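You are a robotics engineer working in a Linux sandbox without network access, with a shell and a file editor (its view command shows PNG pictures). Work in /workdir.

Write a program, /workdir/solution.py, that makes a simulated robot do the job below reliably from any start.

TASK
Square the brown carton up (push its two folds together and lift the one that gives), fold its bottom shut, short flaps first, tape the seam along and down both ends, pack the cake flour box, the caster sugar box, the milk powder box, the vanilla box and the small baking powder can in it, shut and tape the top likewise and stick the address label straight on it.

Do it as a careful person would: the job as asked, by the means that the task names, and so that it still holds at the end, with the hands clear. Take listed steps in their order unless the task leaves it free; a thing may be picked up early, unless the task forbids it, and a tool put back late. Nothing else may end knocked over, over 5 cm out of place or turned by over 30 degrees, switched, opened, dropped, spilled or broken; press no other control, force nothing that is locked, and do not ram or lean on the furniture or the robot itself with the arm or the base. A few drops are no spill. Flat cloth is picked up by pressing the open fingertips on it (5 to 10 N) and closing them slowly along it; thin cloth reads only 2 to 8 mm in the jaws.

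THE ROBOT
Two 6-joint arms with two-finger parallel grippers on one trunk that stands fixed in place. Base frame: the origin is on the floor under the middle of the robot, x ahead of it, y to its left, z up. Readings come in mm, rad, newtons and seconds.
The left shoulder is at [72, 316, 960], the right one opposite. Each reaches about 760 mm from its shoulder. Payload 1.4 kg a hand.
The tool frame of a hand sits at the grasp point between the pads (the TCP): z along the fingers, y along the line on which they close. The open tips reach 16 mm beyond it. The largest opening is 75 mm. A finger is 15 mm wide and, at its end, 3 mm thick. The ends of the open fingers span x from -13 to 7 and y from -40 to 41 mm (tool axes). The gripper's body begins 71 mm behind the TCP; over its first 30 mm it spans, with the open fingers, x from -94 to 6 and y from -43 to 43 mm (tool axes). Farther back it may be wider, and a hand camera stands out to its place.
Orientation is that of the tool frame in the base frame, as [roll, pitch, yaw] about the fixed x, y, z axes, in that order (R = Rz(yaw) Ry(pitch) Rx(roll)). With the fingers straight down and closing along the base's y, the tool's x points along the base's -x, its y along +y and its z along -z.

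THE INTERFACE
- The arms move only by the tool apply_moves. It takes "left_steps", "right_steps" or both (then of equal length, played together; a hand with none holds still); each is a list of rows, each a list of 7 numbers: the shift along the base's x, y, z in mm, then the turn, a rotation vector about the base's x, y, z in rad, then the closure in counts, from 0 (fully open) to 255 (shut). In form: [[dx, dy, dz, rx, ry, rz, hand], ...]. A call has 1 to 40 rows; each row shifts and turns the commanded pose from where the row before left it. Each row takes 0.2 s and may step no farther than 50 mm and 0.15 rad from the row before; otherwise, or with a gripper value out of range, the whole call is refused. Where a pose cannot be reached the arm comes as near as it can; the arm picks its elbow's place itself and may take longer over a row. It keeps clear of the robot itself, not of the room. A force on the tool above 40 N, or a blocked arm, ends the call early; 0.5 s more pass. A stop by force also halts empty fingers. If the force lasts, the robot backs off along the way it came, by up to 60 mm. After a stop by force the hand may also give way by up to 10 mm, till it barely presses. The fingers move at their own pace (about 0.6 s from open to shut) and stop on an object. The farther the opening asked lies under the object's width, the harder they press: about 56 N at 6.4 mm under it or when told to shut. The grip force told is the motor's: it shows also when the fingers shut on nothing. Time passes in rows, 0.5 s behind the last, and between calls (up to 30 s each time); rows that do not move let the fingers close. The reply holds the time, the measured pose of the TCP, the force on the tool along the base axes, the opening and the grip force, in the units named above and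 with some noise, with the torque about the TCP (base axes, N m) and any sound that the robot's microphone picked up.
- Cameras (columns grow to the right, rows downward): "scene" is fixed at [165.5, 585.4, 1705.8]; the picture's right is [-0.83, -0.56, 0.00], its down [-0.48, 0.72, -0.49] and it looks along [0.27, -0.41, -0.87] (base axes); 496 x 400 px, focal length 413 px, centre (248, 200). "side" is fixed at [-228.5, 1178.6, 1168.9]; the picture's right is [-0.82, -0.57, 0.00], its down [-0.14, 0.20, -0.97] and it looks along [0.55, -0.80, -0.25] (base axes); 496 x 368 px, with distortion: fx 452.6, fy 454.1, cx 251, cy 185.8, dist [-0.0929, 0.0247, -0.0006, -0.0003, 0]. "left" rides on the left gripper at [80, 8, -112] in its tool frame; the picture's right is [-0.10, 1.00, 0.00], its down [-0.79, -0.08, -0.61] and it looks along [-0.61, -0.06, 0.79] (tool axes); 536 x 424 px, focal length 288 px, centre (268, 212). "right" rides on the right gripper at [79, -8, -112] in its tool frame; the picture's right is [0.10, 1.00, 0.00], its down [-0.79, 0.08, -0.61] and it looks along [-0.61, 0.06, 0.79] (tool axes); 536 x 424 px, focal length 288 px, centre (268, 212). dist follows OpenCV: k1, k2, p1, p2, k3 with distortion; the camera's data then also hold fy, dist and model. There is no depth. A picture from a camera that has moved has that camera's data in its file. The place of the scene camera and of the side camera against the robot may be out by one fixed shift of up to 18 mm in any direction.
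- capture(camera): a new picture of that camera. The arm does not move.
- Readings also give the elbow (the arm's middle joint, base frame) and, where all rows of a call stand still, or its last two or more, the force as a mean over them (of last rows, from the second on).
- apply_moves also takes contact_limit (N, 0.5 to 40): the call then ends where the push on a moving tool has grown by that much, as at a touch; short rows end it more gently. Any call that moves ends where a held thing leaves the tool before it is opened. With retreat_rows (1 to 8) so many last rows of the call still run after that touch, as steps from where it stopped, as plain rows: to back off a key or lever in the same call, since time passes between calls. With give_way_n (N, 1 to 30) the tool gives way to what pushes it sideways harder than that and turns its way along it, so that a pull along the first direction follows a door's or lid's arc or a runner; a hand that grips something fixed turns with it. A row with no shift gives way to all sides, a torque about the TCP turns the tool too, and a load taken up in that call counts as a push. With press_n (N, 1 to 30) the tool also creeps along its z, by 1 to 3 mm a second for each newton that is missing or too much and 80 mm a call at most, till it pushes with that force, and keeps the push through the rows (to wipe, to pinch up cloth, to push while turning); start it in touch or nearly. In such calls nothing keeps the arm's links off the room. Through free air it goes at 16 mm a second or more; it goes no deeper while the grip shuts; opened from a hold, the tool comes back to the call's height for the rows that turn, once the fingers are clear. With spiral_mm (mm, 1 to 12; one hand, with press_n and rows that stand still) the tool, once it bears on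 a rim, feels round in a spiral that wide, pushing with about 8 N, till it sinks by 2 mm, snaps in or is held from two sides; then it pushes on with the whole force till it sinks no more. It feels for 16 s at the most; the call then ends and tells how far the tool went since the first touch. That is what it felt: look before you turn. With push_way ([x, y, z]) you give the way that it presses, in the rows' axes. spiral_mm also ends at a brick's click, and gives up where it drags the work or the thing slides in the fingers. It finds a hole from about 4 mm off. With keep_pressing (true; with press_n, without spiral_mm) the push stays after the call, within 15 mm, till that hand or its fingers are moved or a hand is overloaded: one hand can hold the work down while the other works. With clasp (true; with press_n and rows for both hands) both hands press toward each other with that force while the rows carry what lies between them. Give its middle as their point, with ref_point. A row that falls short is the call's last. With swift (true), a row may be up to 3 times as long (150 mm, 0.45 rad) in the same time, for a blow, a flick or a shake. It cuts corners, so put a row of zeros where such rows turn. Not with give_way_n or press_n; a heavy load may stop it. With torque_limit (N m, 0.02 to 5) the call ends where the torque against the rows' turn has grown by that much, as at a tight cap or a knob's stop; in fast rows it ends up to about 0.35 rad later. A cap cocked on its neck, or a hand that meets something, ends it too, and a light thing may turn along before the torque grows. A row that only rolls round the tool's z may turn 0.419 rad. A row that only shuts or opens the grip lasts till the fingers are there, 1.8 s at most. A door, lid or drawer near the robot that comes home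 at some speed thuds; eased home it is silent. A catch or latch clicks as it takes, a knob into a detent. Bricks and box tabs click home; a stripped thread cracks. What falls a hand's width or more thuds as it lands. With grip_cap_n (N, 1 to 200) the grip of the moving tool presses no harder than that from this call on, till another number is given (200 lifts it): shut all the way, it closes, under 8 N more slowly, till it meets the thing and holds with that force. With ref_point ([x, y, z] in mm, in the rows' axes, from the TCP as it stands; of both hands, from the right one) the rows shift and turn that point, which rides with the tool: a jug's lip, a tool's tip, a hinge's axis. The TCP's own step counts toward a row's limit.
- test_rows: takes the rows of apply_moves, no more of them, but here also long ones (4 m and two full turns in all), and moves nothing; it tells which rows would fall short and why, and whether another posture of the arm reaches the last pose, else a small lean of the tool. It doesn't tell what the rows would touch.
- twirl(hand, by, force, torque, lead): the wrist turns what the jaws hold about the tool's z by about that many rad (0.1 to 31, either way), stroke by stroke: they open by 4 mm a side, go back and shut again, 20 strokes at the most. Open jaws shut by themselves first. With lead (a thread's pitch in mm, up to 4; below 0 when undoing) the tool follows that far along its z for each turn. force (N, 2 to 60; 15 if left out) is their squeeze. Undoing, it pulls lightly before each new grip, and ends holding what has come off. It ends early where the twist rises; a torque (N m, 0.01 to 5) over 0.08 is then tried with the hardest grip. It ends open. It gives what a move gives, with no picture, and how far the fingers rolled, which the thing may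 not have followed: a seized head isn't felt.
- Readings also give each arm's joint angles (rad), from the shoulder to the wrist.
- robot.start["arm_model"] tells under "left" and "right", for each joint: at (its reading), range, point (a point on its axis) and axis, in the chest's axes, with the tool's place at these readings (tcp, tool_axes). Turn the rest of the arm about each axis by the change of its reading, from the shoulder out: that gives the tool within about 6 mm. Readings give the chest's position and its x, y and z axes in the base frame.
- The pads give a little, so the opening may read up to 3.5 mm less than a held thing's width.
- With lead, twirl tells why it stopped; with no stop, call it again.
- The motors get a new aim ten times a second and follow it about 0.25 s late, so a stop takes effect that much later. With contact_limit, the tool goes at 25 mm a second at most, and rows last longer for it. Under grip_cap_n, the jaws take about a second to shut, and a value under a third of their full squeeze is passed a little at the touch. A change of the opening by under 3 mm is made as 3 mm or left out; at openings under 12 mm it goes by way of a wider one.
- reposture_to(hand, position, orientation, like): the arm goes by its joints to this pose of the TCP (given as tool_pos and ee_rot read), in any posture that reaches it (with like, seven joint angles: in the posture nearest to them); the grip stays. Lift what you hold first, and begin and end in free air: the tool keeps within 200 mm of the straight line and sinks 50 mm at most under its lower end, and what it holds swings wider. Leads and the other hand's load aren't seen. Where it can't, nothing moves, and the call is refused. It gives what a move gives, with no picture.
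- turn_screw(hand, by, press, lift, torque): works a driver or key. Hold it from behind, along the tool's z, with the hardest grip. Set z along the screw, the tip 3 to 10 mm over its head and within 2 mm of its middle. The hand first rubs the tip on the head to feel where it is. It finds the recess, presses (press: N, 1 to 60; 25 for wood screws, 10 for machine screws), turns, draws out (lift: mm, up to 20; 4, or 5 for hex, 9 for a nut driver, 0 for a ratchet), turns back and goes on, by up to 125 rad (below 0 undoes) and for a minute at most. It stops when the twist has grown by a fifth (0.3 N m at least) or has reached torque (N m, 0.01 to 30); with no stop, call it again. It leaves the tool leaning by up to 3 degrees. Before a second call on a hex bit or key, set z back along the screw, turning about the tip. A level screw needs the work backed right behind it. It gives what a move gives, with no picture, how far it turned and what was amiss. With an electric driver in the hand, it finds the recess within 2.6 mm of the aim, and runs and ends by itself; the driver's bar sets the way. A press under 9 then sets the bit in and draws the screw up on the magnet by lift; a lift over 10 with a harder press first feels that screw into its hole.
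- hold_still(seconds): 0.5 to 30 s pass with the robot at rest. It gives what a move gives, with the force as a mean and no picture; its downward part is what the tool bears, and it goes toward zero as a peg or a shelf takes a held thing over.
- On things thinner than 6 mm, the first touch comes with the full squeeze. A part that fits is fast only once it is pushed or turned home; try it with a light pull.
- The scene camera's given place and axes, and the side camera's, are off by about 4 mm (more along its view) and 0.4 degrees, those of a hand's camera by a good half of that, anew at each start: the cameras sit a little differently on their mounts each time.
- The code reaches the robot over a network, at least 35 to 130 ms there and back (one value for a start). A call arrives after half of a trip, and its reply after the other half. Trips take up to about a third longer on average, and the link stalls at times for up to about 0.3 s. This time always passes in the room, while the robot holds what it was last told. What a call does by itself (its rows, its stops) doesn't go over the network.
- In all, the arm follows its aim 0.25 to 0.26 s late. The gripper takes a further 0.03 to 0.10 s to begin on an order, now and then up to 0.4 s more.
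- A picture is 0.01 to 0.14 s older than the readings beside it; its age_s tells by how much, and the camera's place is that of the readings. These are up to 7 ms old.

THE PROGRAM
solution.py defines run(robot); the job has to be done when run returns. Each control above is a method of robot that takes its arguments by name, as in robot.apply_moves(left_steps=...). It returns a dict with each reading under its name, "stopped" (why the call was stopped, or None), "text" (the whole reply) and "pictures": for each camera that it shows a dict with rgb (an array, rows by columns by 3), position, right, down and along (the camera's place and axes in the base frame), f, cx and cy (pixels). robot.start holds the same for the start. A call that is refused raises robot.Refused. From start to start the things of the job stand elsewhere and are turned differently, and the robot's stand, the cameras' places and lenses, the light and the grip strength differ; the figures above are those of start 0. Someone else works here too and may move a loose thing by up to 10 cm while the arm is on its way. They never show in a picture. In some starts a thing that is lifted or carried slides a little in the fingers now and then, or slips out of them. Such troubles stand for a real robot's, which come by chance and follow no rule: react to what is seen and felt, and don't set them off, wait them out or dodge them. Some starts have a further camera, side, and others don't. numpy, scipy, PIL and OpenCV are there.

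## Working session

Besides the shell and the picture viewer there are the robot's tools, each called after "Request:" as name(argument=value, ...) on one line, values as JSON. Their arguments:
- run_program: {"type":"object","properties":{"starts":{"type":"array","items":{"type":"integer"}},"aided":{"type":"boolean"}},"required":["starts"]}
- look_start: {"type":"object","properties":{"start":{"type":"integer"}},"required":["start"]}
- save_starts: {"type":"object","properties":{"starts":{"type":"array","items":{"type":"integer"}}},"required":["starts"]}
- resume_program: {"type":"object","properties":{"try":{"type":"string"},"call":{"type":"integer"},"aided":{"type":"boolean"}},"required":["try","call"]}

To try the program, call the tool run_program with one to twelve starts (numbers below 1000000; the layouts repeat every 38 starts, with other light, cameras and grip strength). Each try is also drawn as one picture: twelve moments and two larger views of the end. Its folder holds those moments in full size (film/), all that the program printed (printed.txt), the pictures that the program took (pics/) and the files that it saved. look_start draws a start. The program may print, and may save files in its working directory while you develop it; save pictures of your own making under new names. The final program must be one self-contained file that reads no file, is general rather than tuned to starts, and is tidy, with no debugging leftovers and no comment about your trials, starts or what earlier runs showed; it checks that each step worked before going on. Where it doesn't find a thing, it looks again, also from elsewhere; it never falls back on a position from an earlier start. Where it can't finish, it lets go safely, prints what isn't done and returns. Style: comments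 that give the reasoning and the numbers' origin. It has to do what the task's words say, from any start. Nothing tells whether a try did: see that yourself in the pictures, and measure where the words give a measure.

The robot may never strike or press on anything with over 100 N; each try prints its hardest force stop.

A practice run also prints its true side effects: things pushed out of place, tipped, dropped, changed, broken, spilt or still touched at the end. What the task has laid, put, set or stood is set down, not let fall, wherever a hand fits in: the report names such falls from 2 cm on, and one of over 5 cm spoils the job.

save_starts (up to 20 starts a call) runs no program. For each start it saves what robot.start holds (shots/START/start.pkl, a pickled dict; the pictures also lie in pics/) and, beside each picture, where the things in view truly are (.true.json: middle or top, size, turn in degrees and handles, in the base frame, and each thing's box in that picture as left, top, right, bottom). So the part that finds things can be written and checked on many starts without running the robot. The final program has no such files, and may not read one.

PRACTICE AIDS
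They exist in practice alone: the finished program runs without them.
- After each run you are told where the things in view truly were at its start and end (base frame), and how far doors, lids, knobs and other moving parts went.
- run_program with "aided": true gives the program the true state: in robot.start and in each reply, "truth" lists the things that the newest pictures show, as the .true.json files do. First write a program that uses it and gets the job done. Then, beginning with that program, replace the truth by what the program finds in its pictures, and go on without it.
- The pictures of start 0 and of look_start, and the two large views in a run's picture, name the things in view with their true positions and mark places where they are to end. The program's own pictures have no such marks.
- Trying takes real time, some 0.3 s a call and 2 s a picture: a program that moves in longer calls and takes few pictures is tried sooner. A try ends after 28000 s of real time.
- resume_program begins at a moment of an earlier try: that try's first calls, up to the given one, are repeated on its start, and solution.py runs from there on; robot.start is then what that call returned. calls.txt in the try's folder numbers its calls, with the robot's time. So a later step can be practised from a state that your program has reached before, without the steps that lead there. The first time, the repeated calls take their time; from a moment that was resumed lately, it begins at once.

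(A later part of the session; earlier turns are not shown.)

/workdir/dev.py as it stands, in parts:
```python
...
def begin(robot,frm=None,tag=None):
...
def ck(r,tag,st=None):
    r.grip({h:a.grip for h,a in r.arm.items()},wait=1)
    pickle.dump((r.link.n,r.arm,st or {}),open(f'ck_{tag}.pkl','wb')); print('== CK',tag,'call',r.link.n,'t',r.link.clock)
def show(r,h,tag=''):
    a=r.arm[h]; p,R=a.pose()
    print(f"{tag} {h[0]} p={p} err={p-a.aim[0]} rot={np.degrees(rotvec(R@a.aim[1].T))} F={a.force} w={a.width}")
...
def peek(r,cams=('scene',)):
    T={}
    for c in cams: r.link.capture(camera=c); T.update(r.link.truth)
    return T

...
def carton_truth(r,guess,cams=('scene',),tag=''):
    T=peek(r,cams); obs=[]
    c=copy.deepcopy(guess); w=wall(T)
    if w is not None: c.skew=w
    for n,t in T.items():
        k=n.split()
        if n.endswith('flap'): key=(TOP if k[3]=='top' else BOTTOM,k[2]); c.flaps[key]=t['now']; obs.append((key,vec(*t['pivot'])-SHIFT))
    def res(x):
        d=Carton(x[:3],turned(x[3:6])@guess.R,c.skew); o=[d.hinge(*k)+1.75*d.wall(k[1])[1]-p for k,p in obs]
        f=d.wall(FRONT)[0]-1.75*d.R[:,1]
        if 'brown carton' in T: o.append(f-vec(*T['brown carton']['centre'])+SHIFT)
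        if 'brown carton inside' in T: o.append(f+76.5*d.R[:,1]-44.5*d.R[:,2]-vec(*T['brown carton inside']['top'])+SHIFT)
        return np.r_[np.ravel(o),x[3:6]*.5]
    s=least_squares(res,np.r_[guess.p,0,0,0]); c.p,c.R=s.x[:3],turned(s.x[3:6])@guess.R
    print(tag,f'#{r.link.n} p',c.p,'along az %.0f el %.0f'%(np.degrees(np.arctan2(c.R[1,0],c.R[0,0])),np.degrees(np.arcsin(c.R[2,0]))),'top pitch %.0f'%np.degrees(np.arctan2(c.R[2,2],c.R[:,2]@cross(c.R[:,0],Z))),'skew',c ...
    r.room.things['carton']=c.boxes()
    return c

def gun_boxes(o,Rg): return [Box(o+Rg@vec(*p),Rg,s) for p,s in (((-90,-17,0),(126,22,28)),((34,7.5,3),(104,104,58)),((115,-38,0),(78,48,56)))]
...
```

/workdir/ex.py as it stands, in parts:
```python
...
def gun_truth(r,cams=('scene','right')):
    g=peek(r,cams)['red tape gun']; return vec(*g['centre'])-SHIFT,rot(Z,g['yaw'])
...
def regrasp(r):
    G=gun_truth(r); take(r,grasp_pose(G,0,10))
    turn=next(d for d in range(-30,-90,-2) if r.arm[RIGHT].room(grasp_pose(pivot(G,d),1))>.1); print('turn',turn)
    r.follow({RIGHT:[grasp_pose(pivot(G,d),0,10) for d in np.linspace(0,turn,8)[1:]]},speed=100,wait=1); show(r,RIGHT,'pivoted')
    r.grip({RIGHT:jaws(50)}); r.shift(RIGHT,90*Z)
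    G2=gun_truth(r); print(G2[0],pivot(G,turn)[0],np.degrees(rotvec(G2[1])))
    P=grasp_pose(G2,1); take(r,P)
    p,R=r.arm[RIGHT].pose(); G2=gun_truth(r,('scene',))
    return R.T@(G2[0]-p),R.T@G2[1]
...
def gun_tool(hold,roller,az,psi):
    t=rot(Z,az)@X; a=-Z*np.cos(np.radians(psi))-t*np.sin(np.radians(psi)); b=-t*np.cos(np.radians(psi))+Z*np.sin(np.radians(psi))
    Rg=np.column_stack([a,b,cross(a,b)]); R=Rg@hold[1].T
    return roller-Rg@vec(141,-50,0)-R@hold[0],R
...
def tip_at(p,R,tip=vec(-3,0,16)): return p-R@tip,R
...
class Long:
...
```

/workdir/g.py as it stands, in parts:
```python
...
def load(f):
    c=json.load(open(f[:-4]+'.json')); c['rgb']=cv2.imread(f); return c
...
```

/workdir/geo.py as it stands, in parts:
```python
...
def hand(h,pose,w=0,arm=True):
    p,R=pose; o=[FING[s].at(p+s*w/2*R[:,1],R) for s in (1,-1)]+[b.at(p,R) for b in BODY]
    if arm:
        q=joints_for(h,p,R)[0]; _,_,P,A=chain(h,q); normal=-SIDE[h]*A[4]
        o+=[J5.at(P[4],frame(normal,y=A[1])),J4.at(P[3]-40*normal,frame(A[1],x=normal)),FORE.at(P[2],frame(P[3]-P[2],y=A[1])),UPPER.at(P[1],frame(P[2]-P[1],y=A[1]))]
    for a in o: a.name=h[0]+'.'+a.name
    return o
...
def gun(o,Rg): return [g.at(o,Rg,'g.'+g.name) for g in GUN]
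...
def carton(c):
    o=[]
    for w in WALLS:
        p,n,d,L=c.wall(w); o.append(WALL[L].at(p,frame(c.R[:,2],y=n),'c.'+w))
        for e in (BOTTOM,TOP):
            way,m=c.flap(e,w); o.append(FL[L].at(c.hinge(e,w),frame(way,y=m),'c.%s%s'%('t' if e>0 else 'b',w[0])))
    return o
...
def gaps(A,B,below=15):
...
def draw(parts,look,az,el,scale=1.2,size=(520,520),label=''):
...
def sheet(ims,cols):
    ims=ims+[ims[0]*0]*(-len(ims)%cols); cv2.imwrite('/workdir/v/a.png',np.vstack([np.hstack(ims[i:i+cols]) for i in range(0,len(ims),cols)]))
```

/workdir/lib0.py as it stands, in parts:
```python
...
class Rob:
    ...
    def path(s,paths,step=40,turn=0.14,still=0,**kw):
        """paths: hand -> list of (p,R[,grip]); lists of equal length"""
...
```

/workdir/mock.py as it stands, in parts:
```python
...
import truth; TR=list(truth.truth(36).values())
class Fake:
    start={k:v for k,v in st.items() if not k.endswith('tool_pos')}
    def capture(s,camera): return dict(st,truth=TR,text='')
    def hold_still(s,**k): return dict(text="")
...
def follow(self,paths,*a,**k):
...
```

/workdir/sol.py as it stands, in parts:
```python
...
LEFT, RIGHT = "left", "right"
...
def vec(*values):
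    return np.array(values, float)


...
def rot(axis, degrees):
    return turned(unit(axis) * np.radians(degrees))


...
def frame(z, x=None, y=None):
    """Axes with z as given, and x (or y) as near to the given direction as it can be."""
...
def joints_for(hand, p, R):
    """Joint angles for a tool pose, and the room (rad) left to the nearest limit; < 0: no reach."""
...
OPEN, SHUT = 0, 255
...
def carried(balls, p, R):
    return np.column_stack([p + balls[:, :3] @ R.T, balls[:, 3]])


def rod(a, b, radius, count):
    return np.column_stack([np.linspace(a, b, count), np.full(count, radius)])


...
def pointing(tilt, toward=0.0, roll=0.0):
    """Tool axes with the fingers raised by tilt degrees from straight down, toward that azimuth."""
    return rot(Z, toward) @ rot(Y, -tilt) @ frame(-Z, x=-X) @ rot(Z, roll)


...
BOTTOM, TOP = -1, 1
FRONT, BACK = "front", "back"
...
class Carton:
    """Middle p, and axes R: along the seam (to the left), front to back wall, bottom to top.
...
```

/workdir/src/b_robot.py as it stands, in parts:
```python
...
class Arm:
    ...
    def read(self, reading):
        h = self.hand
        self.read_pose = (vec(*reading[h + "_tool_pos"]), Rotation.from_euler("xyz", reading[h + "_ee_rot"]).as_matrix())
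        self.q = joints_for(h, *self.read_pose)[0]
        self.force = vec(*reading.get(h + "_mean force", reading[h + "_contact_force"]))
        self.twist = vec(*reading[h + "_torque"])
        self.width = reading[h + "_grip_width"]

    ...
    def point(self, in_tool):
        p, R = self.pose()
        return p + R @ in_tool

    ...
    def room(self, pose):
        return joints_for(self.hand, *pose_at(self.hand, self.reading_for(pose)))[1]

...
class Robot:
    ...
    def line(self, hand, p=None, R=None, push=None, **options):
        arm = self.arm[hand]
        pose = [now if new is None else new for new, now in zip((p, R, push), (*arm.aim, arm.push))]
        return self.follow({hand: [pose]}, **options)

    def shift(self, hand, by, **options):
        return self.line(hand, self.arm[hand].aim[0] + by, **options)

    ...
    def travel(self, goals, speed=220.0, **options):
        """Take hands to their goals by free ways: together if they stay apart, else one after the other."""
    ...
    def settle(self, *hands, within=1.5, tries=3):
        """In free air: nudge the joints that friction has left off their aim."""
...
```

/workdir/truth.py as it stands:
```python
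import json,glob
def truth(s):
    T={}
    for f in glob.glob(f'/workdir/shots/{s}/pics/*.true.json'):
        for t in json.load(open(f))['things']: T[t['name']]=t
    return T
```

View /workdir/v/a.png

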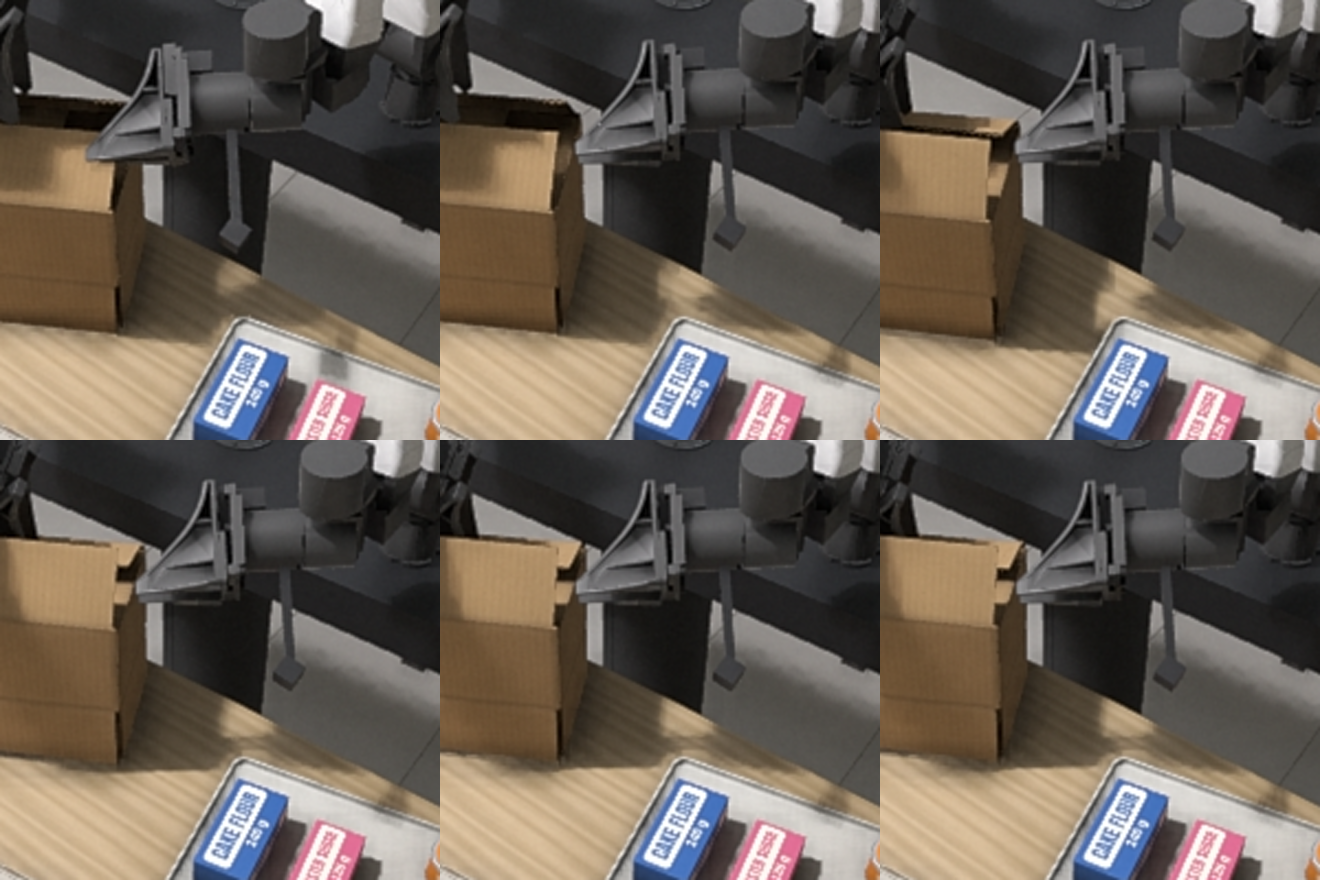

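```bash
cd /workdir
cat >> ex.py <<'E'
SOLE=vec(-57,0,-17)
def sole(c,end,off,z,twist,across=0,lean=0):
    g=Long(c,end); way=rot(Z,twist)@g.out; a=np.radians(37)
    return tip_at(g.top+off*g.along+across*g.out+(3.5+z)*Z,rot(way,-lean)@frame(way*np.sin(a)-Z*np.cos(a),x=way),SOLE)
E
cat > t11.py <<'E'
from ex import *
end=BOTTOM
for px,py,az,z in ((431,37,119,866.3),(450,-40,112,866.3),(420,0,115,797.5),(480,100,110,797.5)):
  c=Carton(vec(px,py,z),rot(Z,az)@rot(X,180)); g=Long(c,BOTTOM); print(px,py,az,z)
  for lean in (0,20):
    for off in (0,70):
      print(' ',lean,off,*['%d:%s'%(tw,[round(57*joints_for(LEFT,*sole(c,end,off,zz,tw,0,lean))[1]) for zz in (85,40,0)]) for tw in (-15,0,15,30,45)])
print(sole(c,end,0,0,0,0,20)[1][:,2]@g.along)
E
python3 t11.py
```

```text
431 37 119 866.3
  0 0 -15:[-10, -10, -10] 0:[8, 8, 8] 15:[0, 11, 20] 30:[-26, -8, 2] 45:[-34, -30, -25]
  0 70 -15:[-14, -14, -14] 0:[5, 5, 5] 15:[13, 23, 24] 30:[-2, 9, 17] 45:[-16, -5, 3]
  20 0 -15:[-8, -8, -8] 0:[9, 9, 9] 15:[27, 27, 27] 30:[16, 26, 34] 45:[-6, 5, 14]
  20 70 -15:[-11, -11, -11] 0:[5, 5, 5] 15:[23, 23, 23] 30:[25, 35, 43] 45:[8, 18, 26]
450 -40 112 866.3
  0 0 -15:[-13, -13, -13] 0:[-2, 5, 5] 15:[-20, -9, -1] 30:[-37, -27, -20] 45:[-53, -44, -37]
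  0 70 -15:[-16, -16, -16] 0:[2, 2, 2] 15:[7, 18, 20] 30:[-17, -1, 8] 45:[-31, -27, -12]
  20 0 -15:[-9, -9, -9] 0:[6, 6, 6] 15:[18, 24, 24] 30:[-1, 10, 18] 45:[-22, -13, -9]
  20 70 -15:[-13, -13, -13] 0:[3, 3, 3] 15:[20, 20, 20] 30:[22, 32, 40] 45:[2, 12, 21]
420 0 115 797.5
  0 0 -15:[-10, -10, -10] 0:[8, 8, 8] 15:[14, 23, 27] 30:[-8, 3, 11] 45:[-27, -22, -12]
  0 70 -15:[-13, -13, -13] 0:[5, 5, 5] 15:[24, 24, 24] 30:[11, 20, 27] 45:[-3, 6, 13]
  20 0 -15:[-7, -7, -7] 0:[9, 9, 9] 15:[27, 27, 27] 30:[28, 37, 44] 45:[7, 16, 23]
  20 70 -15:[-11, -11, -11] 0:[5, 5, 5] 15:[24, 24, 24] 30:[39, 44, 44] 45:[21, 30, 38]
480 100 110 797.5
  0 0 -15:[-32, -32, -32] 0:[-15, -15, -15] 15:[3, 3, 3] 30:[20, 22, 22] 45:[0, 10, 18]
  0 70 -15:[-38, -38, -38] 0:[-22, -22, -22] 15:[-4, -4, -4] 30:[15, 15, 15] 45:[17, 26, 33]
  20 0 -15:[-26, -26, -26] 0:[-12, -12, -12] 15:[4, 4, 4] 30:[22, 22, 22] 45:[34, 42, 42]
  20 70 -15:[-32, -32, -32] 0:[-18, -18, -18] 15:[-2, -2, -2] 30:[15, 15, 15] 45:[34, 34, 34]
-0.27314943161134364
```

```bash
cd /workdir && cat >> ex.py <<'E'
def press_shut(r,c,end,off=55,twist=15,lean=15,across=6):
    L=r.arm[LEFT]; S=lambda z,a=across:sole(c,end,off,z,twist,a,lean); L.grip=SHUT; L.touch=SOLE
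    z0=75*np.cos(np.radians(min(c.flaps[end,FRONT],c.flaps[end,BACK])))
    r.travel({LEFT:S(z0+22)}); r.settle(LEFT,tries=1)
    for z,F in ((z0-4,1),(50,8),(36,14),(18,15),(0,13),(-2,17)):
        if z>z0-3: continue
        r.line(LEFT,*S(z,across*z/z0),-F*Z,speed=40,wait=1); d=carton_truth(r,c,tag='z%d'%z); show(r,LEFT)
    return d,S
E
cat > solution.py <<'E'
import sys; sys.path.insert(0,'/workdir')
from ex import *
def run(robot):
    r,st=begin(robot,'050','long'); c=st['c']; g=Long(c,BOTTOM)
    r.travel({RIGHT:(vec(300,-330,1050),pointing(20,0))})
    d,S=press_shut(r,c,BOTTOM)
    r.link.hold_still(seconds=10)
    for F in (14,11,8): r.line(LEFT,*S(0,0),-F*Z,speed=50,wait=2); carton_truth(r,c,tag='%dN'%F); show(r,LEFT)
    r.follow({LEFT:[(*S(30,0),-4*Z),(*S(45,0),0*Z),S(75,0)]},speed=70,wait=1)
    c=st['c']=carton_truth(r,c,tag='rest')
    st['hold']=regrasp(r); print(st['hold'])
    ck(r,'gun',st)
E
python3 -O mock.py 1
```

```text
Traceback (most recent call last):
  File "/workdir/mock.py", line 34, in <module>
    try: runpy.run_path('/workdir/solution.py')['run'](Fake()); print('MOCK OK calls',len(ROWS),'robot s',round(sum(ROWS)*.2+len(ROWS)*.6),'cpu',round(time.time()-t,1),file=out)
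         ~~~~~~~~~~~~~~~~~~~~~~~~~~~~~~~~~~~~~~~~~~~~~^^^^^^^^
  File "/workdir/solution.py", line 11, in run
    st['hold']=regrasp(r); print(st['hold'])
               ~~~~~~~^^^
  File "/workdir/ex.py", line 53, in regrasp
    G=gun_truth(r); take(r,grasp_pose(G,0,10))
  File "/workdir/ex.py", line 42, in gun_truth
    g=peek(r,cams)['red tape gun']; return vec(*g['centre'])-SHIFT,rot(Z,g['yaw'])
      ~~~~~~~~~~~~^^^^^^^^^^^^^^^^
KeyError: 'red tape gun'

   near line 325 {'l|carton': 0}
z63
 l p=[ 446.2  130.1 1003.8] err=[-0.1  0.1 -0.1] rot=[0. 0. 0.] F=[ 2.1 -1.  -2. ] w=0.0
   near line 325 {'l|carton': -1}
z50
 l p=[445.2 129.5 990.4] err=[0. 0. 0.] rot=[-0. -0.  0.] F=[ 2.1 -1.  -2. ] w=0.0
   near line 325 {'l|carton': -2}
z36
 l p=[444.2 128.9 976.5] err=[ 0.1 -0.   0.1] rot=[-0. -0.  0.] F=[ 2.1 -1.  -2. ] w=0.0
   near line 325 {'l|carton': -2}
z18
 l p=[442.8 128.1 958.5] err=[ 0.1 -0.1  0.1] rot=[-0. -0.  0.] F=[ 2.1 -1.  -2. ] w=0.0
   near line 325 {'l|carton': -9}
z0
 l p=[441.4 127.3 940.5] err=[ 0. -0.  0.] rot=[-0. -0.  0.] F=[ 2.1 -1.  -2. ] w=0.0
   near line 325 {'l|carton': -11}
z-2
 l p=[441.2 127.2 938.5] err=[ 0.1 -0.1  0.1] rot=[-0. -0.  0.] F=[ 2.1 -1.  -2. ] w=0.0
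   ! 161 hold_still 
   near line 325 {'l|carton': -9}
14N
 l p=[441.4 127.3 940.5] err=[ 0.1 -0.1  0.1] rot=[-0. -0.  0.] F=[ 2.1 -1.  -2. ] w=0.0
   near line 325 {'l|carton': -9}
11N
 l p=[441.4 127.4 940.4] err=[ 0. -0.  0.] rot=[-0. -0.  0.] F=[ 2.1 -1.  -2. ] w=0.0
   near line 325 {'l|carton': -9}
8N
 l p=[441.3 127.4 940.4] err=[0. 0. 0.] rot=[-0. -0.  0.] F=[ 2.1 -1.  -2. ] w=0.0
   near run 9 {'l|carton': -2}
rest
```

```bash
cd /workdir && python3 - <<'E'
s=open('mock.py').read()
s=s.replace("class Fake:","l=truth.truth(36)['address label']; TR.append(dict(name='red tape gun',centre=vec(*l['centre'][:2],777)+rot(Z,l['yaw']+90)@vec(89,147,0),yaw=l['yaw']+90))\nclass Fake:")
open('mock.py','w').write(s)
E
python3 -O mock.py 1 | tail -22; cat runs/021*/log.txt | tail
```

```text
   near line 325 {'l|carton': -11}
z-2
 l p=[441.2 127.2 938.5] err=[ 0.1 -0.1  0.1] rot=[-0. -0.  0.] F=[ 2.1 -1.  -2. ] w=0.0
   ! 161 hold_still 
   near line 325 {'l|carton': -9}
14N
 l p=[441.4 127.3 940.5] err=[ 0.1 -0.1  0.1] rot=[-0. -0.  0.] F=[ 2.1 -1.  -2. ] w=0.0
   near line 325 {'l|carton': -9}
11N
 l p=[441.4 127.4 940.4] err=[ 0. -0.  0.] rot=[-0. -0.  0.] F=[ 2.1 -1.  -2. ] w=0.0
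   near line 325 {'l|carton': -9}
8N
 l p=[441.3 127.4 940.4] err=[0. 0. 0.] rot=[-0. -0.  0.] F=[ 2.1 -1.  -2. ] w=0.0
   near run 9 {'l|carton': -2}
rest
   near line 325 {'r|gun': 4}
gripped r p=[ 389.1 -297.5  776.9] err=[-0.3 -0.1 -0.1] rot=[-0.   0.1 -0. ] F=[5.7 2.  1.8] w=0.0
turn -48
   near regrasp 55 {'r|gun': -8}
pivoted r p=[ 402.9 -210.2  776.9] err=[-0.3 -0.1 -0.1] rot=[-0.   0.1 -0. ] F=[5.7 2.  1.8] w=0.0
[ 460.8 -278.   777. ] [ 465.5 -250.1  777. ] [0. 0. 2.]

[[ 0.9 -0.4 -7.2 22.  -1.   8. ]
 [ 0.7 -0.2 -1.5  5.  11.   8. ]
 [-3.5 -2.9 -4.3 11.  10.  -5. ]
 [ 3.5  3.4 -4.1 14.   5.   6. ]
 [-2.2 -4.1 -4.6 14.   8.   9. ]
 [ 2.4  3.5 -3.9 14.   9.  -3. ]] [ 0.3 -0.1 -4.3 13.3  7.   3.8] [[ 0.1 -0.3  1. ]
 [-0.3  0.9  0.3]
 [-0.9 -0.3 -0. ]]
{'name': 'red tape gun', 'centre': [431.0, -58.0, 991.0], 'size': [307.0, 125.0, 58.0], 'yaw': -74.0, 'tilt': 89, 'foot_top_z': [825.0, 1157.0], 'handles': [[417.0, -11.0, 1072.0]]} [420.3 -90.4 992.5]
== CK gun call 65 t 104.8
```

```bash
cd /workdir && python3 - <<'E'
s=open('ex.py').read()
s=s.replace("""    g=peek(r,cams)['red tape gun']; return""","""    T=peek(r,cams)
    if 'red tape gun' not in T:
        import truth; l=truth.truth(36)['address label']; print('gun not listed'); T['red tape gun']=dict(centre=vec(*l['centre'][:2],777)+rot(Z,l['yaw']+90)@vec(89,147,0),yaw=l['yaw']+90)
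    g=T['red tape gun']; return""")
s=s.replace("G2=gun_truth(r); print(","G2=gun_truth(r); r.room.things['gun']=gun_boxes(*G2); print(")
open('ex.py','w').write(s)
E
python3 -O mock.py
```

```text
  File "/workdir/ex.py", line 61, in regrasp
    P=grasp_pose(G2,1); take(r,P)
                        ~~~~^^^^^
  File "/workdir/ex.py", line 51, in take
    r.travel({RIGHT:(P[0]+90*Z,P[1])}); r.line(RIGHT,P[0]+30*Z,wait=1); r.settle(RIGHT,tries=2)
    ~~~~~~~~^^^^^^^^^^^^^^^^^^^^^^^^^^
  File "/workdir/sol.py", line 350, in travel
    self.follow({hand: [pose_at(hand, q) for q in way]}, speed, **options)
    ~~~~~~~~~~~^^^^^^^^^^^^^^^^^^^^^^^^^^^^^^^^^^^^^^^^^^^^^^^^^^^^^^^^^^^
  File "/workdir/mock.py", line 32, in follow
    return _f(self,paths,*a,**k)
  File "/workdir/sol.py", line 296, in follow
    raise Trouble(f"the {hand} arm cannot reach {np.round(pose[0])}")
sol.Trouble: the right arm cannot reach [ 408. -234.  870.]
```

Request:
resume_program(try="050_start36", call=160, aided=true)

```text
start 36: the program ran to its end; ended at 346 s after 44 calls; force stops 0; side effects: kit gun is still touched; picture: runs/051_start36/film.png
truly, at the start (base frame, mm): brown carton middle [423.0, 95.0, 742.0], turned -88.0 degrees; cake flour box middle [457.0, 333.0, 764.0], turned -170.0 degrees; brown carton inside top [379.0, 94.0, 818.0], turned -88.0 degrees; caster sugar box middle [442.0, 417.0, 761.0], turned -170.0 degrees; milk powder box middle [472.0, 500.0, 759.0], turned -170.0 degrees; vanilla box middle [455.0, 566.0, 758.0], turned -170.0 degrees; small baking powder can middle [365.0, 514.0, 764.0], turned -170.0 degrees; address label middle [393.0, -417.0, 823.0], turned -88.0 degrees; brown carton back bottom flap middle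 [338.0, -57.0, 751.0], turned to 0.0 degrees (shut 90.0, open 0.0); brown carton front bottom flap middle [334.0, 92.0, 742.0], turned to 0.0 degrees (shut 90.0, open 0.0); brown carton left bottom flap middle [337.0, 128.0, 748.0], turned to 0.0 degrees (shut 90.0, open 0.0); brown carton back wall middle [427.0, -55.0, 751.0], turned to 178.0 degrees (shut 90.0, open 0.0); brown carton left wall middle [422.0, 130.0, 748.0], turned to 2.0 degrees (shut 90.0, open 0.0); brown carton back top flap middle [516.0, -53.0, 751.0], turned to 0.0 degrees (shut 90.0, open 0.0); brown carton front top flap middle [512.0, 97.0, 742.0], turned to 0.0 degrees (shut 90.0, open 0.0); brown carton left top flap middle [507.0, 132.0, 748.0], turned to 0.0 degrees (shut 90.0, open 0.0)
truly, at the end (base frame, mm): brown carton middle [388.0, 18.0, 866.0], turned -61.0 degrees; cake flour box middle [457.0, 333.0, 764.0], turned -170.0 degrees; brown carton inside top [455.0, 56.0, 911.0], turned -61.0 degrees; caster sugar box middle [442.0, 417.0, 761.0], turned -170.0 degrees; milk powder box middle [472.0, 500.0, 759.0], turned -170.0 degrees; vanilla box middle [455.0, 566.0, 758.0], turned -170.0 degrees; small baking powder can middle [365.0, 514.0, 764.0], turned -170.0 degrees; address label middle [393.0, -417.0, 823.0], turned -88.0 degrees; red tape gun middle [481.0, -241.0, 777.0], turned -45.0 degrees; brown carton back bottom flap middle [498.0, 73.0, 940.0], turned to 52.7 degrees (shut 90.0, open 0.0); brown carton left bottom flap middle [419.0, 116.0, 914.0], turned to 88.6 degrees (shut 90.0, open 0.0); brown carton front bottom flap middle [413.0, 32.0, 942.0], turned to 49.7 degrees (shut 90.0, open 0.0); tape board middle [476.0, -343.0, 744.0], turned -88.0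 degrees; brown carton left wall middle [401.0, 150.0, 866.0], turned to 87.6 degrees (shut 90.0, open 0.0); brown carton back wall middle [525.0, 88.0, 866.0], turned to 92.4 degrees (shut 90.0, open 0.0); brown carton right bottom flap middle [494.0, -11.0, 914.0], turned to 88.7 degrees (shut 90.0, open 0.0)
truly, parts that move: brown carton back bottom flap turns from 90 (shut) to 0 (open) degrees: 0 at the start, 0 to 89.9 on the way, 52.7 at the end; brown carton front bottom flap turns from 90 (shut) to 0 (open) degrees: 0 at the start, -0.2 to 84.9 on the way, 49.7 at the end; brown carton left bottom flap turns from 90 (shut) to 0 (open) degrees: 0 at the start, 0 to 89.7 on the way, 88.6 at the end; brown carton back wall turns from 90 (shut) to 0 (open) degrees: 178 at the start, 90.1 to 178 on the way, 92.4 at the end; brown carton left wall turns from 90 (shut) to 0 (open) degrees: 2 at the start, 2 to 89.9 on the way, 87.6 at the end; brown carton back top flap turns from 90 (shut) to 0 (open) degrees: 0 at the start, 0 to 18.6 on the way, 11.9 at the end; brown carton front top flap turns from 90 (shut) to 0 (open) degrees: 0 at the start, -0.4 to 16.4 on the way, 3.6 at the end; brown carton left top flap turns from 90 (shut) to 0 (open) degrees: 0 at the start, 0 to 0 on the way, -0 at the end
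```

```bash
cd /workdir && cat $(ls -d runs/*|tail -1)/log.txt
```

```text
z63 #165 p [431.   36.9 866.3] along az 119 el 0 top pitch -90 skew 89.1 bb=26 bl=87 bf=46 br=86 tb=2 res 0.6/6
 l p=[ 444.9  130.5 1002. ] err=[-1.4  0.5 -1.8] rot=[ 1.   1.2 -0.4] F=[-0.2 -1.3  1.9] w=0.0
z50 #167 p [444.3  43.2 870.2] along az 118 el -0 top pitch -93 skew 89.8 bl=87 bb=49 bf=46 br=87 res 0.4/5
 l p=[441.8 129.1 982.3] err=[-3.4 -0.4 -8.1] rot=[ 1.5  2.1 -0.9] F=[-1.4  0.8  7.8] w=0.0
z36 #169 p [452.9  48.1 864.3] along az 118 el 0 top pitch -91 skew 89.7 bl=88 bb=64 bf=62 br=88 tb=18 res 0.6/6
 l p=[438.8 128.2 962.8] err=[ -5.4  -0.7 -13.6] rot=[ 2.6  3.  -1.2] F=[ 0.  -1.9 11.3] w=0.0
z18 #171 p [444.1  45.3 865.5] along az 119 el 0 top pitch -90 skew 87.9 bl=90 bb=86 bf=82 br=90 tb=12 res 0.7/6
 l p=[433.7 129.9 937.1] err=[ -9.    1.8 -21.3] rot=[ 3.2  4.5 -1.5] F=[ 0.4  0.8 11. ] w=0.0
z0 #173 p [444.9  45.6 865.5] along az 119 el 0 top pitch -90 skew 87.9 bl=90 bb=90 bf=85 br=90 tb=12 res 0.6/6
 l p=[434.2 129.1 933.5] err=[-7.1  1.8 -6.9] rot=[ 3.   3.4 -1.4] F=[-0.1 -2.1 17.1] w=0.0
z-2 #175 p [444.8  45.6 865.5] along az 119 el 0 top pitch -90 skew 87.9 bl=90 bb=90 bf=85 br=90 tb=12 res 0.6/6
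 l p=[433.8 130.6 932.4] err=[-7.4  3.3 -6. ] rot=[ 3.1  3.5 -1.3] F=[-0.1 -1.1 21. ] w=0.0
14N #178 p [444.8  45.6 865.5] along az 119 el 0 top pitch -90 skew 87.9 bl=90 bb=90 bf=85 br=90 tb=12 res 0.6/6
 l p=[433.7 129.4 933.8] err=[-7.6  2.  -6.6] rot=[ 3.1  3.4 -1.4] F=[-1.3  1.2 13.4] w=0.0
11N #180 p [444.8  45.6 865.5] along az 119 el 0 top pitch -90 skew 87.9 bl=90 bb=90 bf=85 br=90 tb=12 res 0.6/6
 l p=[433.9 129.2 934.4] err=[-7.4  1.8 -6. ] rot=[ 3.   3.3 -1.4] F=[-2.4  2.2  9.1] w=0.0
8N #182 p [445.   45.5 865.5] along az 119 el 0 top pitch -90 skew 87.9 bl=90 bb=89 bf=84 br=90 tb=12 res 0.7/6
 l p=[434.1 129.7 935.3] err=[-7.2  2.3 -5.1] rot=[ 2.9  2.9 -0.9] F=[-1.3  0.6  5.8] w=0.0
rest #184 p [440.3  41.9 866.3] along az 119 el 0 top pitch -90 skew 87.6 bb=53 bl=89 bf=50 br=89 res 0.5/5
gun not listed
gripped r p=[ 390.6 -296.5  777.8] err=[1.1 1.  0.8] rot=[-0.2 -0.4  0. ] F=[ 0.5 -0.8  4.2] w=21.9
turn -48
pivoted r p=[ 401.6 -212.4  778.4] err=[-1.6 -2.4  1.4] rot=[-0.4  0.4  0.7] F=[-3.5 -2.1  0. ] w=21.9
[ 465. -252.  777.] [ 465.5 -250.1  777. ] [  0.   0. -45.]
gripped r p=[ 402.4 -213.8  776.3] err=[ 0.3 -0.7 -0.7] rot=[ 0.  -0.6  0.2] F=[-1.2  0.   2.9] w=21.9
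(array([ 71.4, -16.9,  -0.1]), array([[ 1.,  0.,  0.],
       [ 0., -1., -0.],
       [ 0.,  0., -1.]]))
== CK gun call 204 t 346.3
```

```bash
cd /workdir
cat > t12.py <<'E'
from ex import *
import geo,pickle
n,arms,st=pickle.load(open('runs/051_start36/ck_gun.pkl','rb')); c=st['c']; hold=st['hold']
c.flaps[BOTTOM,FRONT]=c.flaps[BOTTOM,BACK]=90
g=Long(c,BOTTOM); az=119
ims=[]
for s,z in ((-126,-50),(-126,0),(-100,16),(0,16),(100,16),(126,0),(126,-50)):
    print(s,z,*['%d:%d'%(psi,57*joints_for(RIGHT,*gun_tool(hold,g.top+s*g.along+z*Z,az,psi))[1]) for psi in (-60,-45,-30,-15,0,15,30,45,60,75)])
for s,z,psi in ((-126,-50,-25),(-100,16,0),(0,16,0),(126,-50,60)):
    P=gun_tool(hold,g.top+s*g.along+z*Z,az,psi); G=(P[0]+P[1]@hold[0],P[1]@hold[1])
    Rh=geo.hand(RIGHT,P,22); Lh=geo.hand(LEFT,sole(c,BOTTOM,75,0,15,0,15)) if s<50 else []; gn=geo.gun(*G); C=geo.carton(c)
    print(geo.gaps(Rh+gn,Lh+C+[geo.BEAM],25))
    ims.append(geo.draw(Rh+Lh+gn+C,g.top+80*Z,29,10,.8,(520,480)))
geo.sheet(ims,2)
E
python3 t12.py
```

```text
-126 -50 -60:23 -45:32 -30:41 -15:47 0:50 15:49 30:46 45:39 60:29 75:19
-126 0 -60:33 -45:43 -30:52 -15:58 0:58 15:58 30:57 45:50 60:40 75:29
-100 16 -60:34 -45:45 -30:55 -15:60 0:61 15:61 30:61 45:54 60:45 75:34
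0 16 -60:30 -45:44 -30:52 -15:57 0:63 15:62 30:54 45:47 60:43 75:40
100 16 -60:28 -45:43 -30:52 -15:61 0:58 15:50 30:43 45:36 60:26 75:19
126 0 -60:24 -45:39 -30:51 -15:59 0:55 15:47 30:41 45:29 60:17 75:8
126 -50 -60:11 -45:26 -30:39 -15:48 0:53 15:47 30:41 45:36 60:23 75:10
{'g.roller|c.right': -1, 'g.plate|c.right': 3}
{'g.roller|c.bf': 0, 'g.roller|c.bb': 0, 'g.roller|c.br': 3, 'g.plate|c.bb': 3, 'g.roller|c.right': 5, 'g.plate|c.br': 6, 'g.plate|c.right': 10, 'g.blade|c.bf': 19, 'g.blade|c.bb': 19, 'g.blade|c.right': 22, 'g.blade|c.br': 22}
{'g.roller|c.bf': 0, 'g.roller|c.bb': 0, 'g.plate|c.bb': 3, 'g.roll|l.j5': 8, 'g.plate|c.br': 14, 'r.camera|l.j5': 17, 'g.roller|l.rail': 18, 'g.blade|c.bf': 19, 'g.blade|c.bb': 19, 'g.blade|c.br': 20, 'g.roller|c.br': 22, 'g.roller|c.bl': 22}
{'g.roller|c.left': -1, 'g.plate|c.left': -1, 'g.blade|c.left': 3, 'g.plate|c.bl': 10, 'g.plate|c.bb': 13, 'g.blade|c.bl': 16, 'g.blade|c.bf': 17, 'g.blade|c.bb': 20}
```

View /workdir/v/a.png

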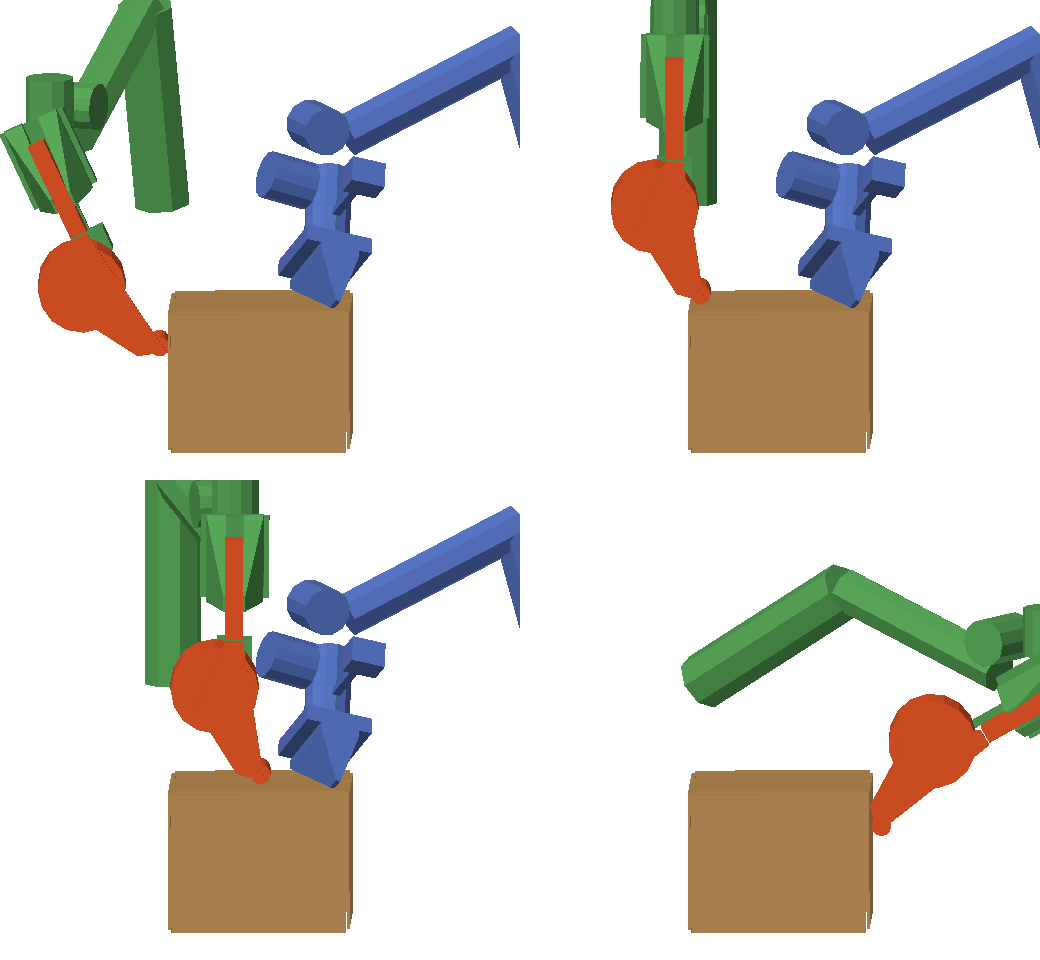

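```bash
cd /workdir && python3 - <<'E'
s=open('ex.py').read()
s=s.replace("def sole(c,end,off,z,twist,across=0,lean=0):","def sole(c,end,off,z,twist,across=0,lean=0,a=41):").replace("way=rot(Z,twist)@g.out; a=np.radians(37)","way=rot(Z,twist)@g.out; a=np.radians(a)")
s+='''
def hold_shut(r,c,end,off=72,twist=15,lean=15,F=12):
    L=r.arm[LEFT]; S=lambda z:sole(c,end,off,z,twist,0,lean); L.grip=SHUT; L.touch=SOLE
    r.travel({LEFT:S(70)}); r.settle(LEFT,tries=1)
    r.follow({LEFT:[(*S(46),-1*Z),(*S(30),-5*Z),(*S(14),-8*Z),(*S(0),-F*Z)]},speed=50,wait=2); d=carton_truth(r,c,tag='shut'); show(r,LEFT)
    return d,S
def gun_in_hand(r,hold):
    a=r.arm[RIGHT]; a.load=(4.3,hold[0]+hold[1]@vec(10,0,0)); a.touch=hold[0]+hold[1]@vec(141,-50,0)
    B=np.vstack([rod((-150,-17,0),(-30,-17,0),16,6),rod((34,7.5,3),(34,7.5,3),60,1),rod((100,-30,0),(100,-30,0),32,1),rod((141,-50,-16),(141,-50,16),14,3)])
    a.held=carried(B,*hold); r.room.things.pop('gun',None)
def tellgun(r,g,tag):
    a=r.arm[RIGHT]; M=np.array([g.along,g.out,Z]); T=peek(r); t=T.get('red tape gun',{})
    print(tag,f'#{r.link.n} roller',M@(a.point(a.touch)-g.top),'F',M@a.force,'tw',a.twist*10,'w',a.width,'gun',t.get('centre'),t.get('tilt'),[ (k,v) for k,v in T.items() if 'tape' in k and k not in('red tape gun','tape board')])
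'''
open('ex.py','w').write(s)
E
cat > solution.py <<'E'
import sys; sys.path.insert(0,'/workdir')
from ex import *
def run(robot):
    r,st=begin(robot,'051','gun'); c=st['c']; hold=st['hold']; R=r.arm[RIGHT]
    gun_in_hand(r,hold); r.shift(RIGHT,90*Z,speed=100)
    c,S=hold_shut(r,c,BOTTOM); g=Long(c,BOTTOM); az=np.degrees(np.arctan2(g.along[1],g.along[0])); al=g.along
    G=lambda s,z,psi,F=0*Z:(*gun_tool(hold,g.top+s*al+z*Z,az,psi),F)
    r.travel({RIGHT:G(-160,-50,-40)[:2]},speed=160); r.settle(RIGHT,tries=2); tellgun(r,g,'before')
    st['c']=c; ck(r,'ready',st)
    r.follow({RIGHT:[G(-126,-50,-40),G(-126,-50,-40,4*al)]},speed=40,wait=5); tellgun(r,g,'wall'); carton_truth(r,c)
    r.follow({RIGHT:[G(-126,-8,-35,4*al)]},speed=40,wait=1); tellgun(r,g,'up')
    r.follow({RIGHT:[G(-122,8,-20,2*al-2*Z),G(-110,16,-5,-5*Z),G(-90,16,10,-9*Z)]},speed=40,wait=1); tellgun(r,g,'corner'); carton_truth(r,c)
    r.follow({RIGHT:[G(-35,16,10,-9*Z)]},speed=40,wait=1); tellgun(r,g,'mid'); carton_truth(r,c)
    r.follow({LEFT:[(*S(8),0*Z),sole(c,BOTTOM,150,60,15,0,15),sole(c,BOTTOM,290,60,30,0,25)]},speed=120,wait=1); tellgun(r,g,'left off'); carton_truth(r,c)
    r.follow({RIGHT:[G(30,16,15,-9*Z),G(90,16,25,-9*Z)]},speed=40,wait=1); tellgun(r,g,'end'); carton_truth(r,c,('scene','side'))
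    ck(r,'top',st)
E
python3 -O mock.py 1
```

```text
MOCK OK calls 12 robot s 39 cpu 0.8
   near hold_shut 191 {'l|carton': -6}
shut
 l p=[439.  147.  944.1] err=[ 0. -0.  0.] rot=[-0. -0.  0.] F=[ 0.9 -0.6 -1.1] w=0.0
before #205 roller [-159.7   -0.3  -50. ] F [ 0.8 -1.3  3.3] tw [-0.3  1.7 -0.3] w 0.0 gun [ 476.8 -267.   777. ] None []
== CK ready call 205 t 0.0
   near run 10 {'r|carton': -2}
wall #206 roller [-125.7   -0.4  -50. ] F [ 0.8 -1.3  3.3] tw [-0.3  1.7 -0.3] w 0.0 gun [ 476.8 -267.   777. ] None []
None
   near run 11 {'r|carton': -2}
up #207 roller [-125.7   -0.4   -8. ] F [ 0.8 -1.3  3.3] tw [-0.3  1.7 -0.3] w 0.0 gun [ 476.8 -267.   777. ] None []
   near run 12 {'r|carton': -11}
corner #208 roller [-89.8   0.3  16.4] F [ 0.8 -1.3  3.3] tw [-0.3  1.7 -0.3] w 0.0 gun [ 476.8 -267.   777. ] None []
None
   near run 13 {'r|carton': -11}
mid #209 roller [-34.7   0.3  16.4] F [ 0.8 -1.3  3.3] tw [-0.3  1.7 -0.3] w 0.0 gun [ 476.8 -267.   777. ] None []
None
   near run 14 {'l|carton': -1}
left off #210 roller [-34.7   0.3  16.4] F [ 0.8 -1.3  3.3] tw [-0.3  1.7 -0.3] w 0.0 gun [ 476.8 -267.   777. ] None []
None
   near run 15 {'r|carton': -11}
end #211 roller [90.7  0.4 16.3] F [ 0.8 -1.3  3.3] tw [-0.3  1.7 -0.3] w 0.0 gun [ 476.8 -267.   777. ] None []
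None
== CK top call 211 t 0.0
```

Request:
resume_program(try="051_start36", call=204, aided=true)

```text
start 36: the program ran to its end; ended at 383 s after 30 calls; force stops 0; side effects: kit gun is still touched; kit carton back bottom is still touched; kit carton front bottom is still touched; picture: runs/052_start36/film.png
truly, at the start (base frame, mm): brown carton middle [423.0, 95.0, 742.0], turned -88.0 degrees; cake flour box middle [457.0, 333.0, 764.0], turned -170.0 degrees; brown carton inside top [379.0, 94.0, 818.0], turned -88.0 degrees; caster sugar box middle [442.0, 417.0, 761.0], turned -170.0 degrees; milk powder box middle [472.0, 500.0, 759.0], turned -170.0 degrees; vanilla box middle [455.0, 566.0, 758.0], turned -170.0 degrees; small baking powder can middle [365.0, 514.0, 764.0], turned -170.0 degrees; address label middle [393.0, -417.0, 823.0], turned -88.0 degrees; brown carton back bottom flap middle [338.0, -57.0, 751.0], turned to 0.0 degrees (shut 90.0, open 0.0); brown carton front bottom flap middle [334.0, 92.0, 742.0], turned to 0.0 degrees (shut 90.0, open 0.0); brown carton left bottom flap middle [337.0, 128.0, 748.0], turned to 0.0 degrees (shut 90.0, open 0.0); brown carton back wall middle [427.0, -55.0, 751.0], turned to 178.0 degrees (shut 90.0, open 0.0); brown carton left wall middle [422.0, 130.0, 748.0], turned to 2.0 degrees (shut 90.0, open 0.0); brown carton back top flap middle [516.0, -53.0, 751.0], turned to 0.0 degrees (shut 90.0, open 0.0); brown carton front top flap middle [512.0, 97.0, 742.0], turned to 0.0 degrees (shut 90.0, open 0.0); brown carton left top flap middle [507.0, 132.0, 748.0], turned to 0.0 degrees (shut 90.0, open 0.0)
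truly, at the end (base frame, mm): brown carton middle [381.0, 49.0, 866.0], turned -63.0 degrees; cake flour box middle [457.0, 333.0, 764.0], turned -170.0 degrees; brown carton inside top [449.0, 84.0, 911.0], turned -63.0 degrees; caster sugar box middle [442.0, 417.0, 761.0], turned -170.0 degrees; milk powder box middle [472.0, 500.0, 759.0], turned -170.0 degrees; vanilla box middle [455.0, 566.0, 758.0], turned -170.0 degrees; small baking powder can middle [365.0, 514.0, 764.0], turned -170.0 degrees; address label middle [393.0, -417.0, 823.0], turned -88.0 degrees; brown carton left bottom flap middle [416.0, 146.0, 913.0], turned to 89.4 degrees (shut 90.0, open 0.0); brown carton back bottom flap middle [487.0, 97.0, 925.0], turned to 77.1 degrees (shut 90.0, open 0.0); red tape gun middle [482.0, -49.0, 1000.0], turned -99.0 degrees; brown carton left wall middle [400.0, 181.0, 866.0], turned to 87.4 degrees (shut 90.0, open 0.0); brown carton front bottom flap middle [414.0, 66.0, 926.0], turned to 77.0 degrees (shut 90.0, open 0.0); brown carton back wall middle [520.0, 113.0, 866.0], turned to 92.6 degrees (shut 90.0, open 0.0); brown carton right bottom flap middle [485.0, 17.0, 913.0], turned to 89.4 degrees (shut 90.0, open 0.0); brown carton left top flap middle [400.0, 181.0, 781.0], turned to -0.0 degrees (shut 90.0, open 0.0)
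truly, parts that move: brown carton back bottom flap turns from 90 (shut) to 0 (open) degrees: 0 at the start, 0 to 89.9 on the way, 77.1 at the end; brown carton front bottom flap turns from 90 (shut) to 0 (open) degrees: 0 at the start, 0 to 84.9 on the way, 77 at the end; brown carton left bottom flap turns from 90 (shut) to 0 (open) degrees: 0 at the start, 0 to 89.7 on the way, 89.4 at the end; brown carton back wall turns from 90 (shut) to 0 (open) degrees: 178 at the start, 90.2 to 178 on the way, 92.6 at the end; brown carton left wall turns from 90 (shut) to 0 (open) degrees: 2 at the start, 2 to 89.8 on the way, 87.4 at the end; brown carton back top flap turns from 90 (shut) to 0 (open) degrees: 0 at the start, 0 to 18.6 on the way, 11.9 at the end; brown carton front top flap turns from 90 (shut) to 0 (open) degrees: 0 at the start, 0 to 0 on the way, 0 at the end; brown carton left top flap turns from 90 (shut) to 0 (open) degrees: 0 at the start, 0 to 0 on the way, -0 at the end
```

```bash
cd /workdir && cat $(ls -d runs/*|tail -1)/log.txt; python3 - <<'E'
import glob,cv2,numpy as np
d=sorted(glob.glob('runs/*'))[-1]
f=sorted(glob.glob(d+'/pics/*scene.png')); print(len(f))
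ims=[cv2.resize(cv2.imread(x)[40:260,110:330],None,fx=2,fy=2,interpolation=cv2.INTER_CUBIC) for x in [f[i] for i in (1,2,5,7,9,11)]]
cv2.imwrite('v/a.png',np.vstack([np.hstack(ims[:3]),np.hstack(ims[3:6])]))
E
```

```text
shut #209 p [446.4  46.3 865.6] along az 119 el 0 top pitch -90 skew 87.4 bl=89 bb=78 bf=78 br=89 res 0.7/5
 l p=[432.9 149.9 943.7] err=[-6.1  2.8 -0.3] rot=[ 0.9  1.8 -0.1] F=[-1.5 -0.3 17.6] w=0.0
before #214 roller [-156.7    0.3  -46.6] F [ 0.9  0.4 -1.8] tw [-1.  -0.4 -0.7] w 21.9 gun [608.0, -189.0, 954.0] 92 []
== CK ready call 215 t 365.7
   ! 216 apply_moves heard: rip
wall #217 roller [-123.1   -1.4  -55.8] F [-6.9  3.4 -5.2] tw [-7.  -2.6 -0.3] w 21.9 gun [591.0, -166.0, 940.0] 91 []
 #218 p [446.5  46.3 865.9] along az 119 el -0 top pitch -90 skew 87.5 bl=89 bb=78 bf=78 br=89 res 0.7/5
   ! 219 apply_moves heard: rip
up #220 roller [-124.4    0.5  -16.3] F [-4.3 -0.3 -7.6] tw [-6.3 -4.7 -1. ] w 21.9 gun [587.0, -159.0, 991.0] 91 []
   ! 221 apply_moves heard: snap
corner #222 roller [-121.8  -66.1  -63.3] F [-4.2  0.4 -4. ] tw [-0.3 -4.   0.9] w 21.9 gun [506.0, -78.0, 997.0] 76 []
 #223 p [446.6  46.3 865.9] along az 119 el 0 top pitch -90 skew 87.5 bl=89 bb=78 bf=78 br=89 res 0.6/5
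mid #225 roller [-121.3  -73.8  -58.4] F [-8.8 -3.5 -4.4] tw [-5.  -7.7  1.6] w 21.9 gun [493.0, -70.0, 1002.0] 77 []
 #226 p [445.2  46.2 866.5] along az 119 el -0 top pitch -90 skew 88.0 bl=89 bb=79 bf=78 br=89 res 0.6/5
   ! 227 apply_moves left hand out of reach, approached as far as the arm can: row 2 (row 2: the arm would meet the other arm; short by 42.0 mm and 0.122 rad)
left off #228 roller [-98.6 -74.2 -60.7] F [-4.8 -4.6 -4.1] tw [-3.8 -2.6 -0.6] w 21.9 gun [482.0, -49.0, 1000.0] 76 []
 #229 p [434.7  70.2 866.2] along az 117 el -0 top pitch -90 skew 87.4 bl=89 bb=77 bf=77 br=89 res 0.4/5
   ! 230 apply_moves right hand out of reach, approached as far as the arm can: row 1 (row 1: the arm would meet the other arm; short by 5.0 mm and 0.0 rad)
end #231 roller [-96.5 -74.  -60.9] F [-6.  -4.5 -4.4] tw [-3.4 -3.2  0.2] w 21.9 gun [482.0, -49.0, 1000.0] 76 []
 #233 p [434.7  70.2 866.2] along az 117 el -0 top pitch -90 skew 87.4 bl=89 bb=77 bf=77 br=89 res 0.4/5
== CK top call 234 t 382.8
13
```

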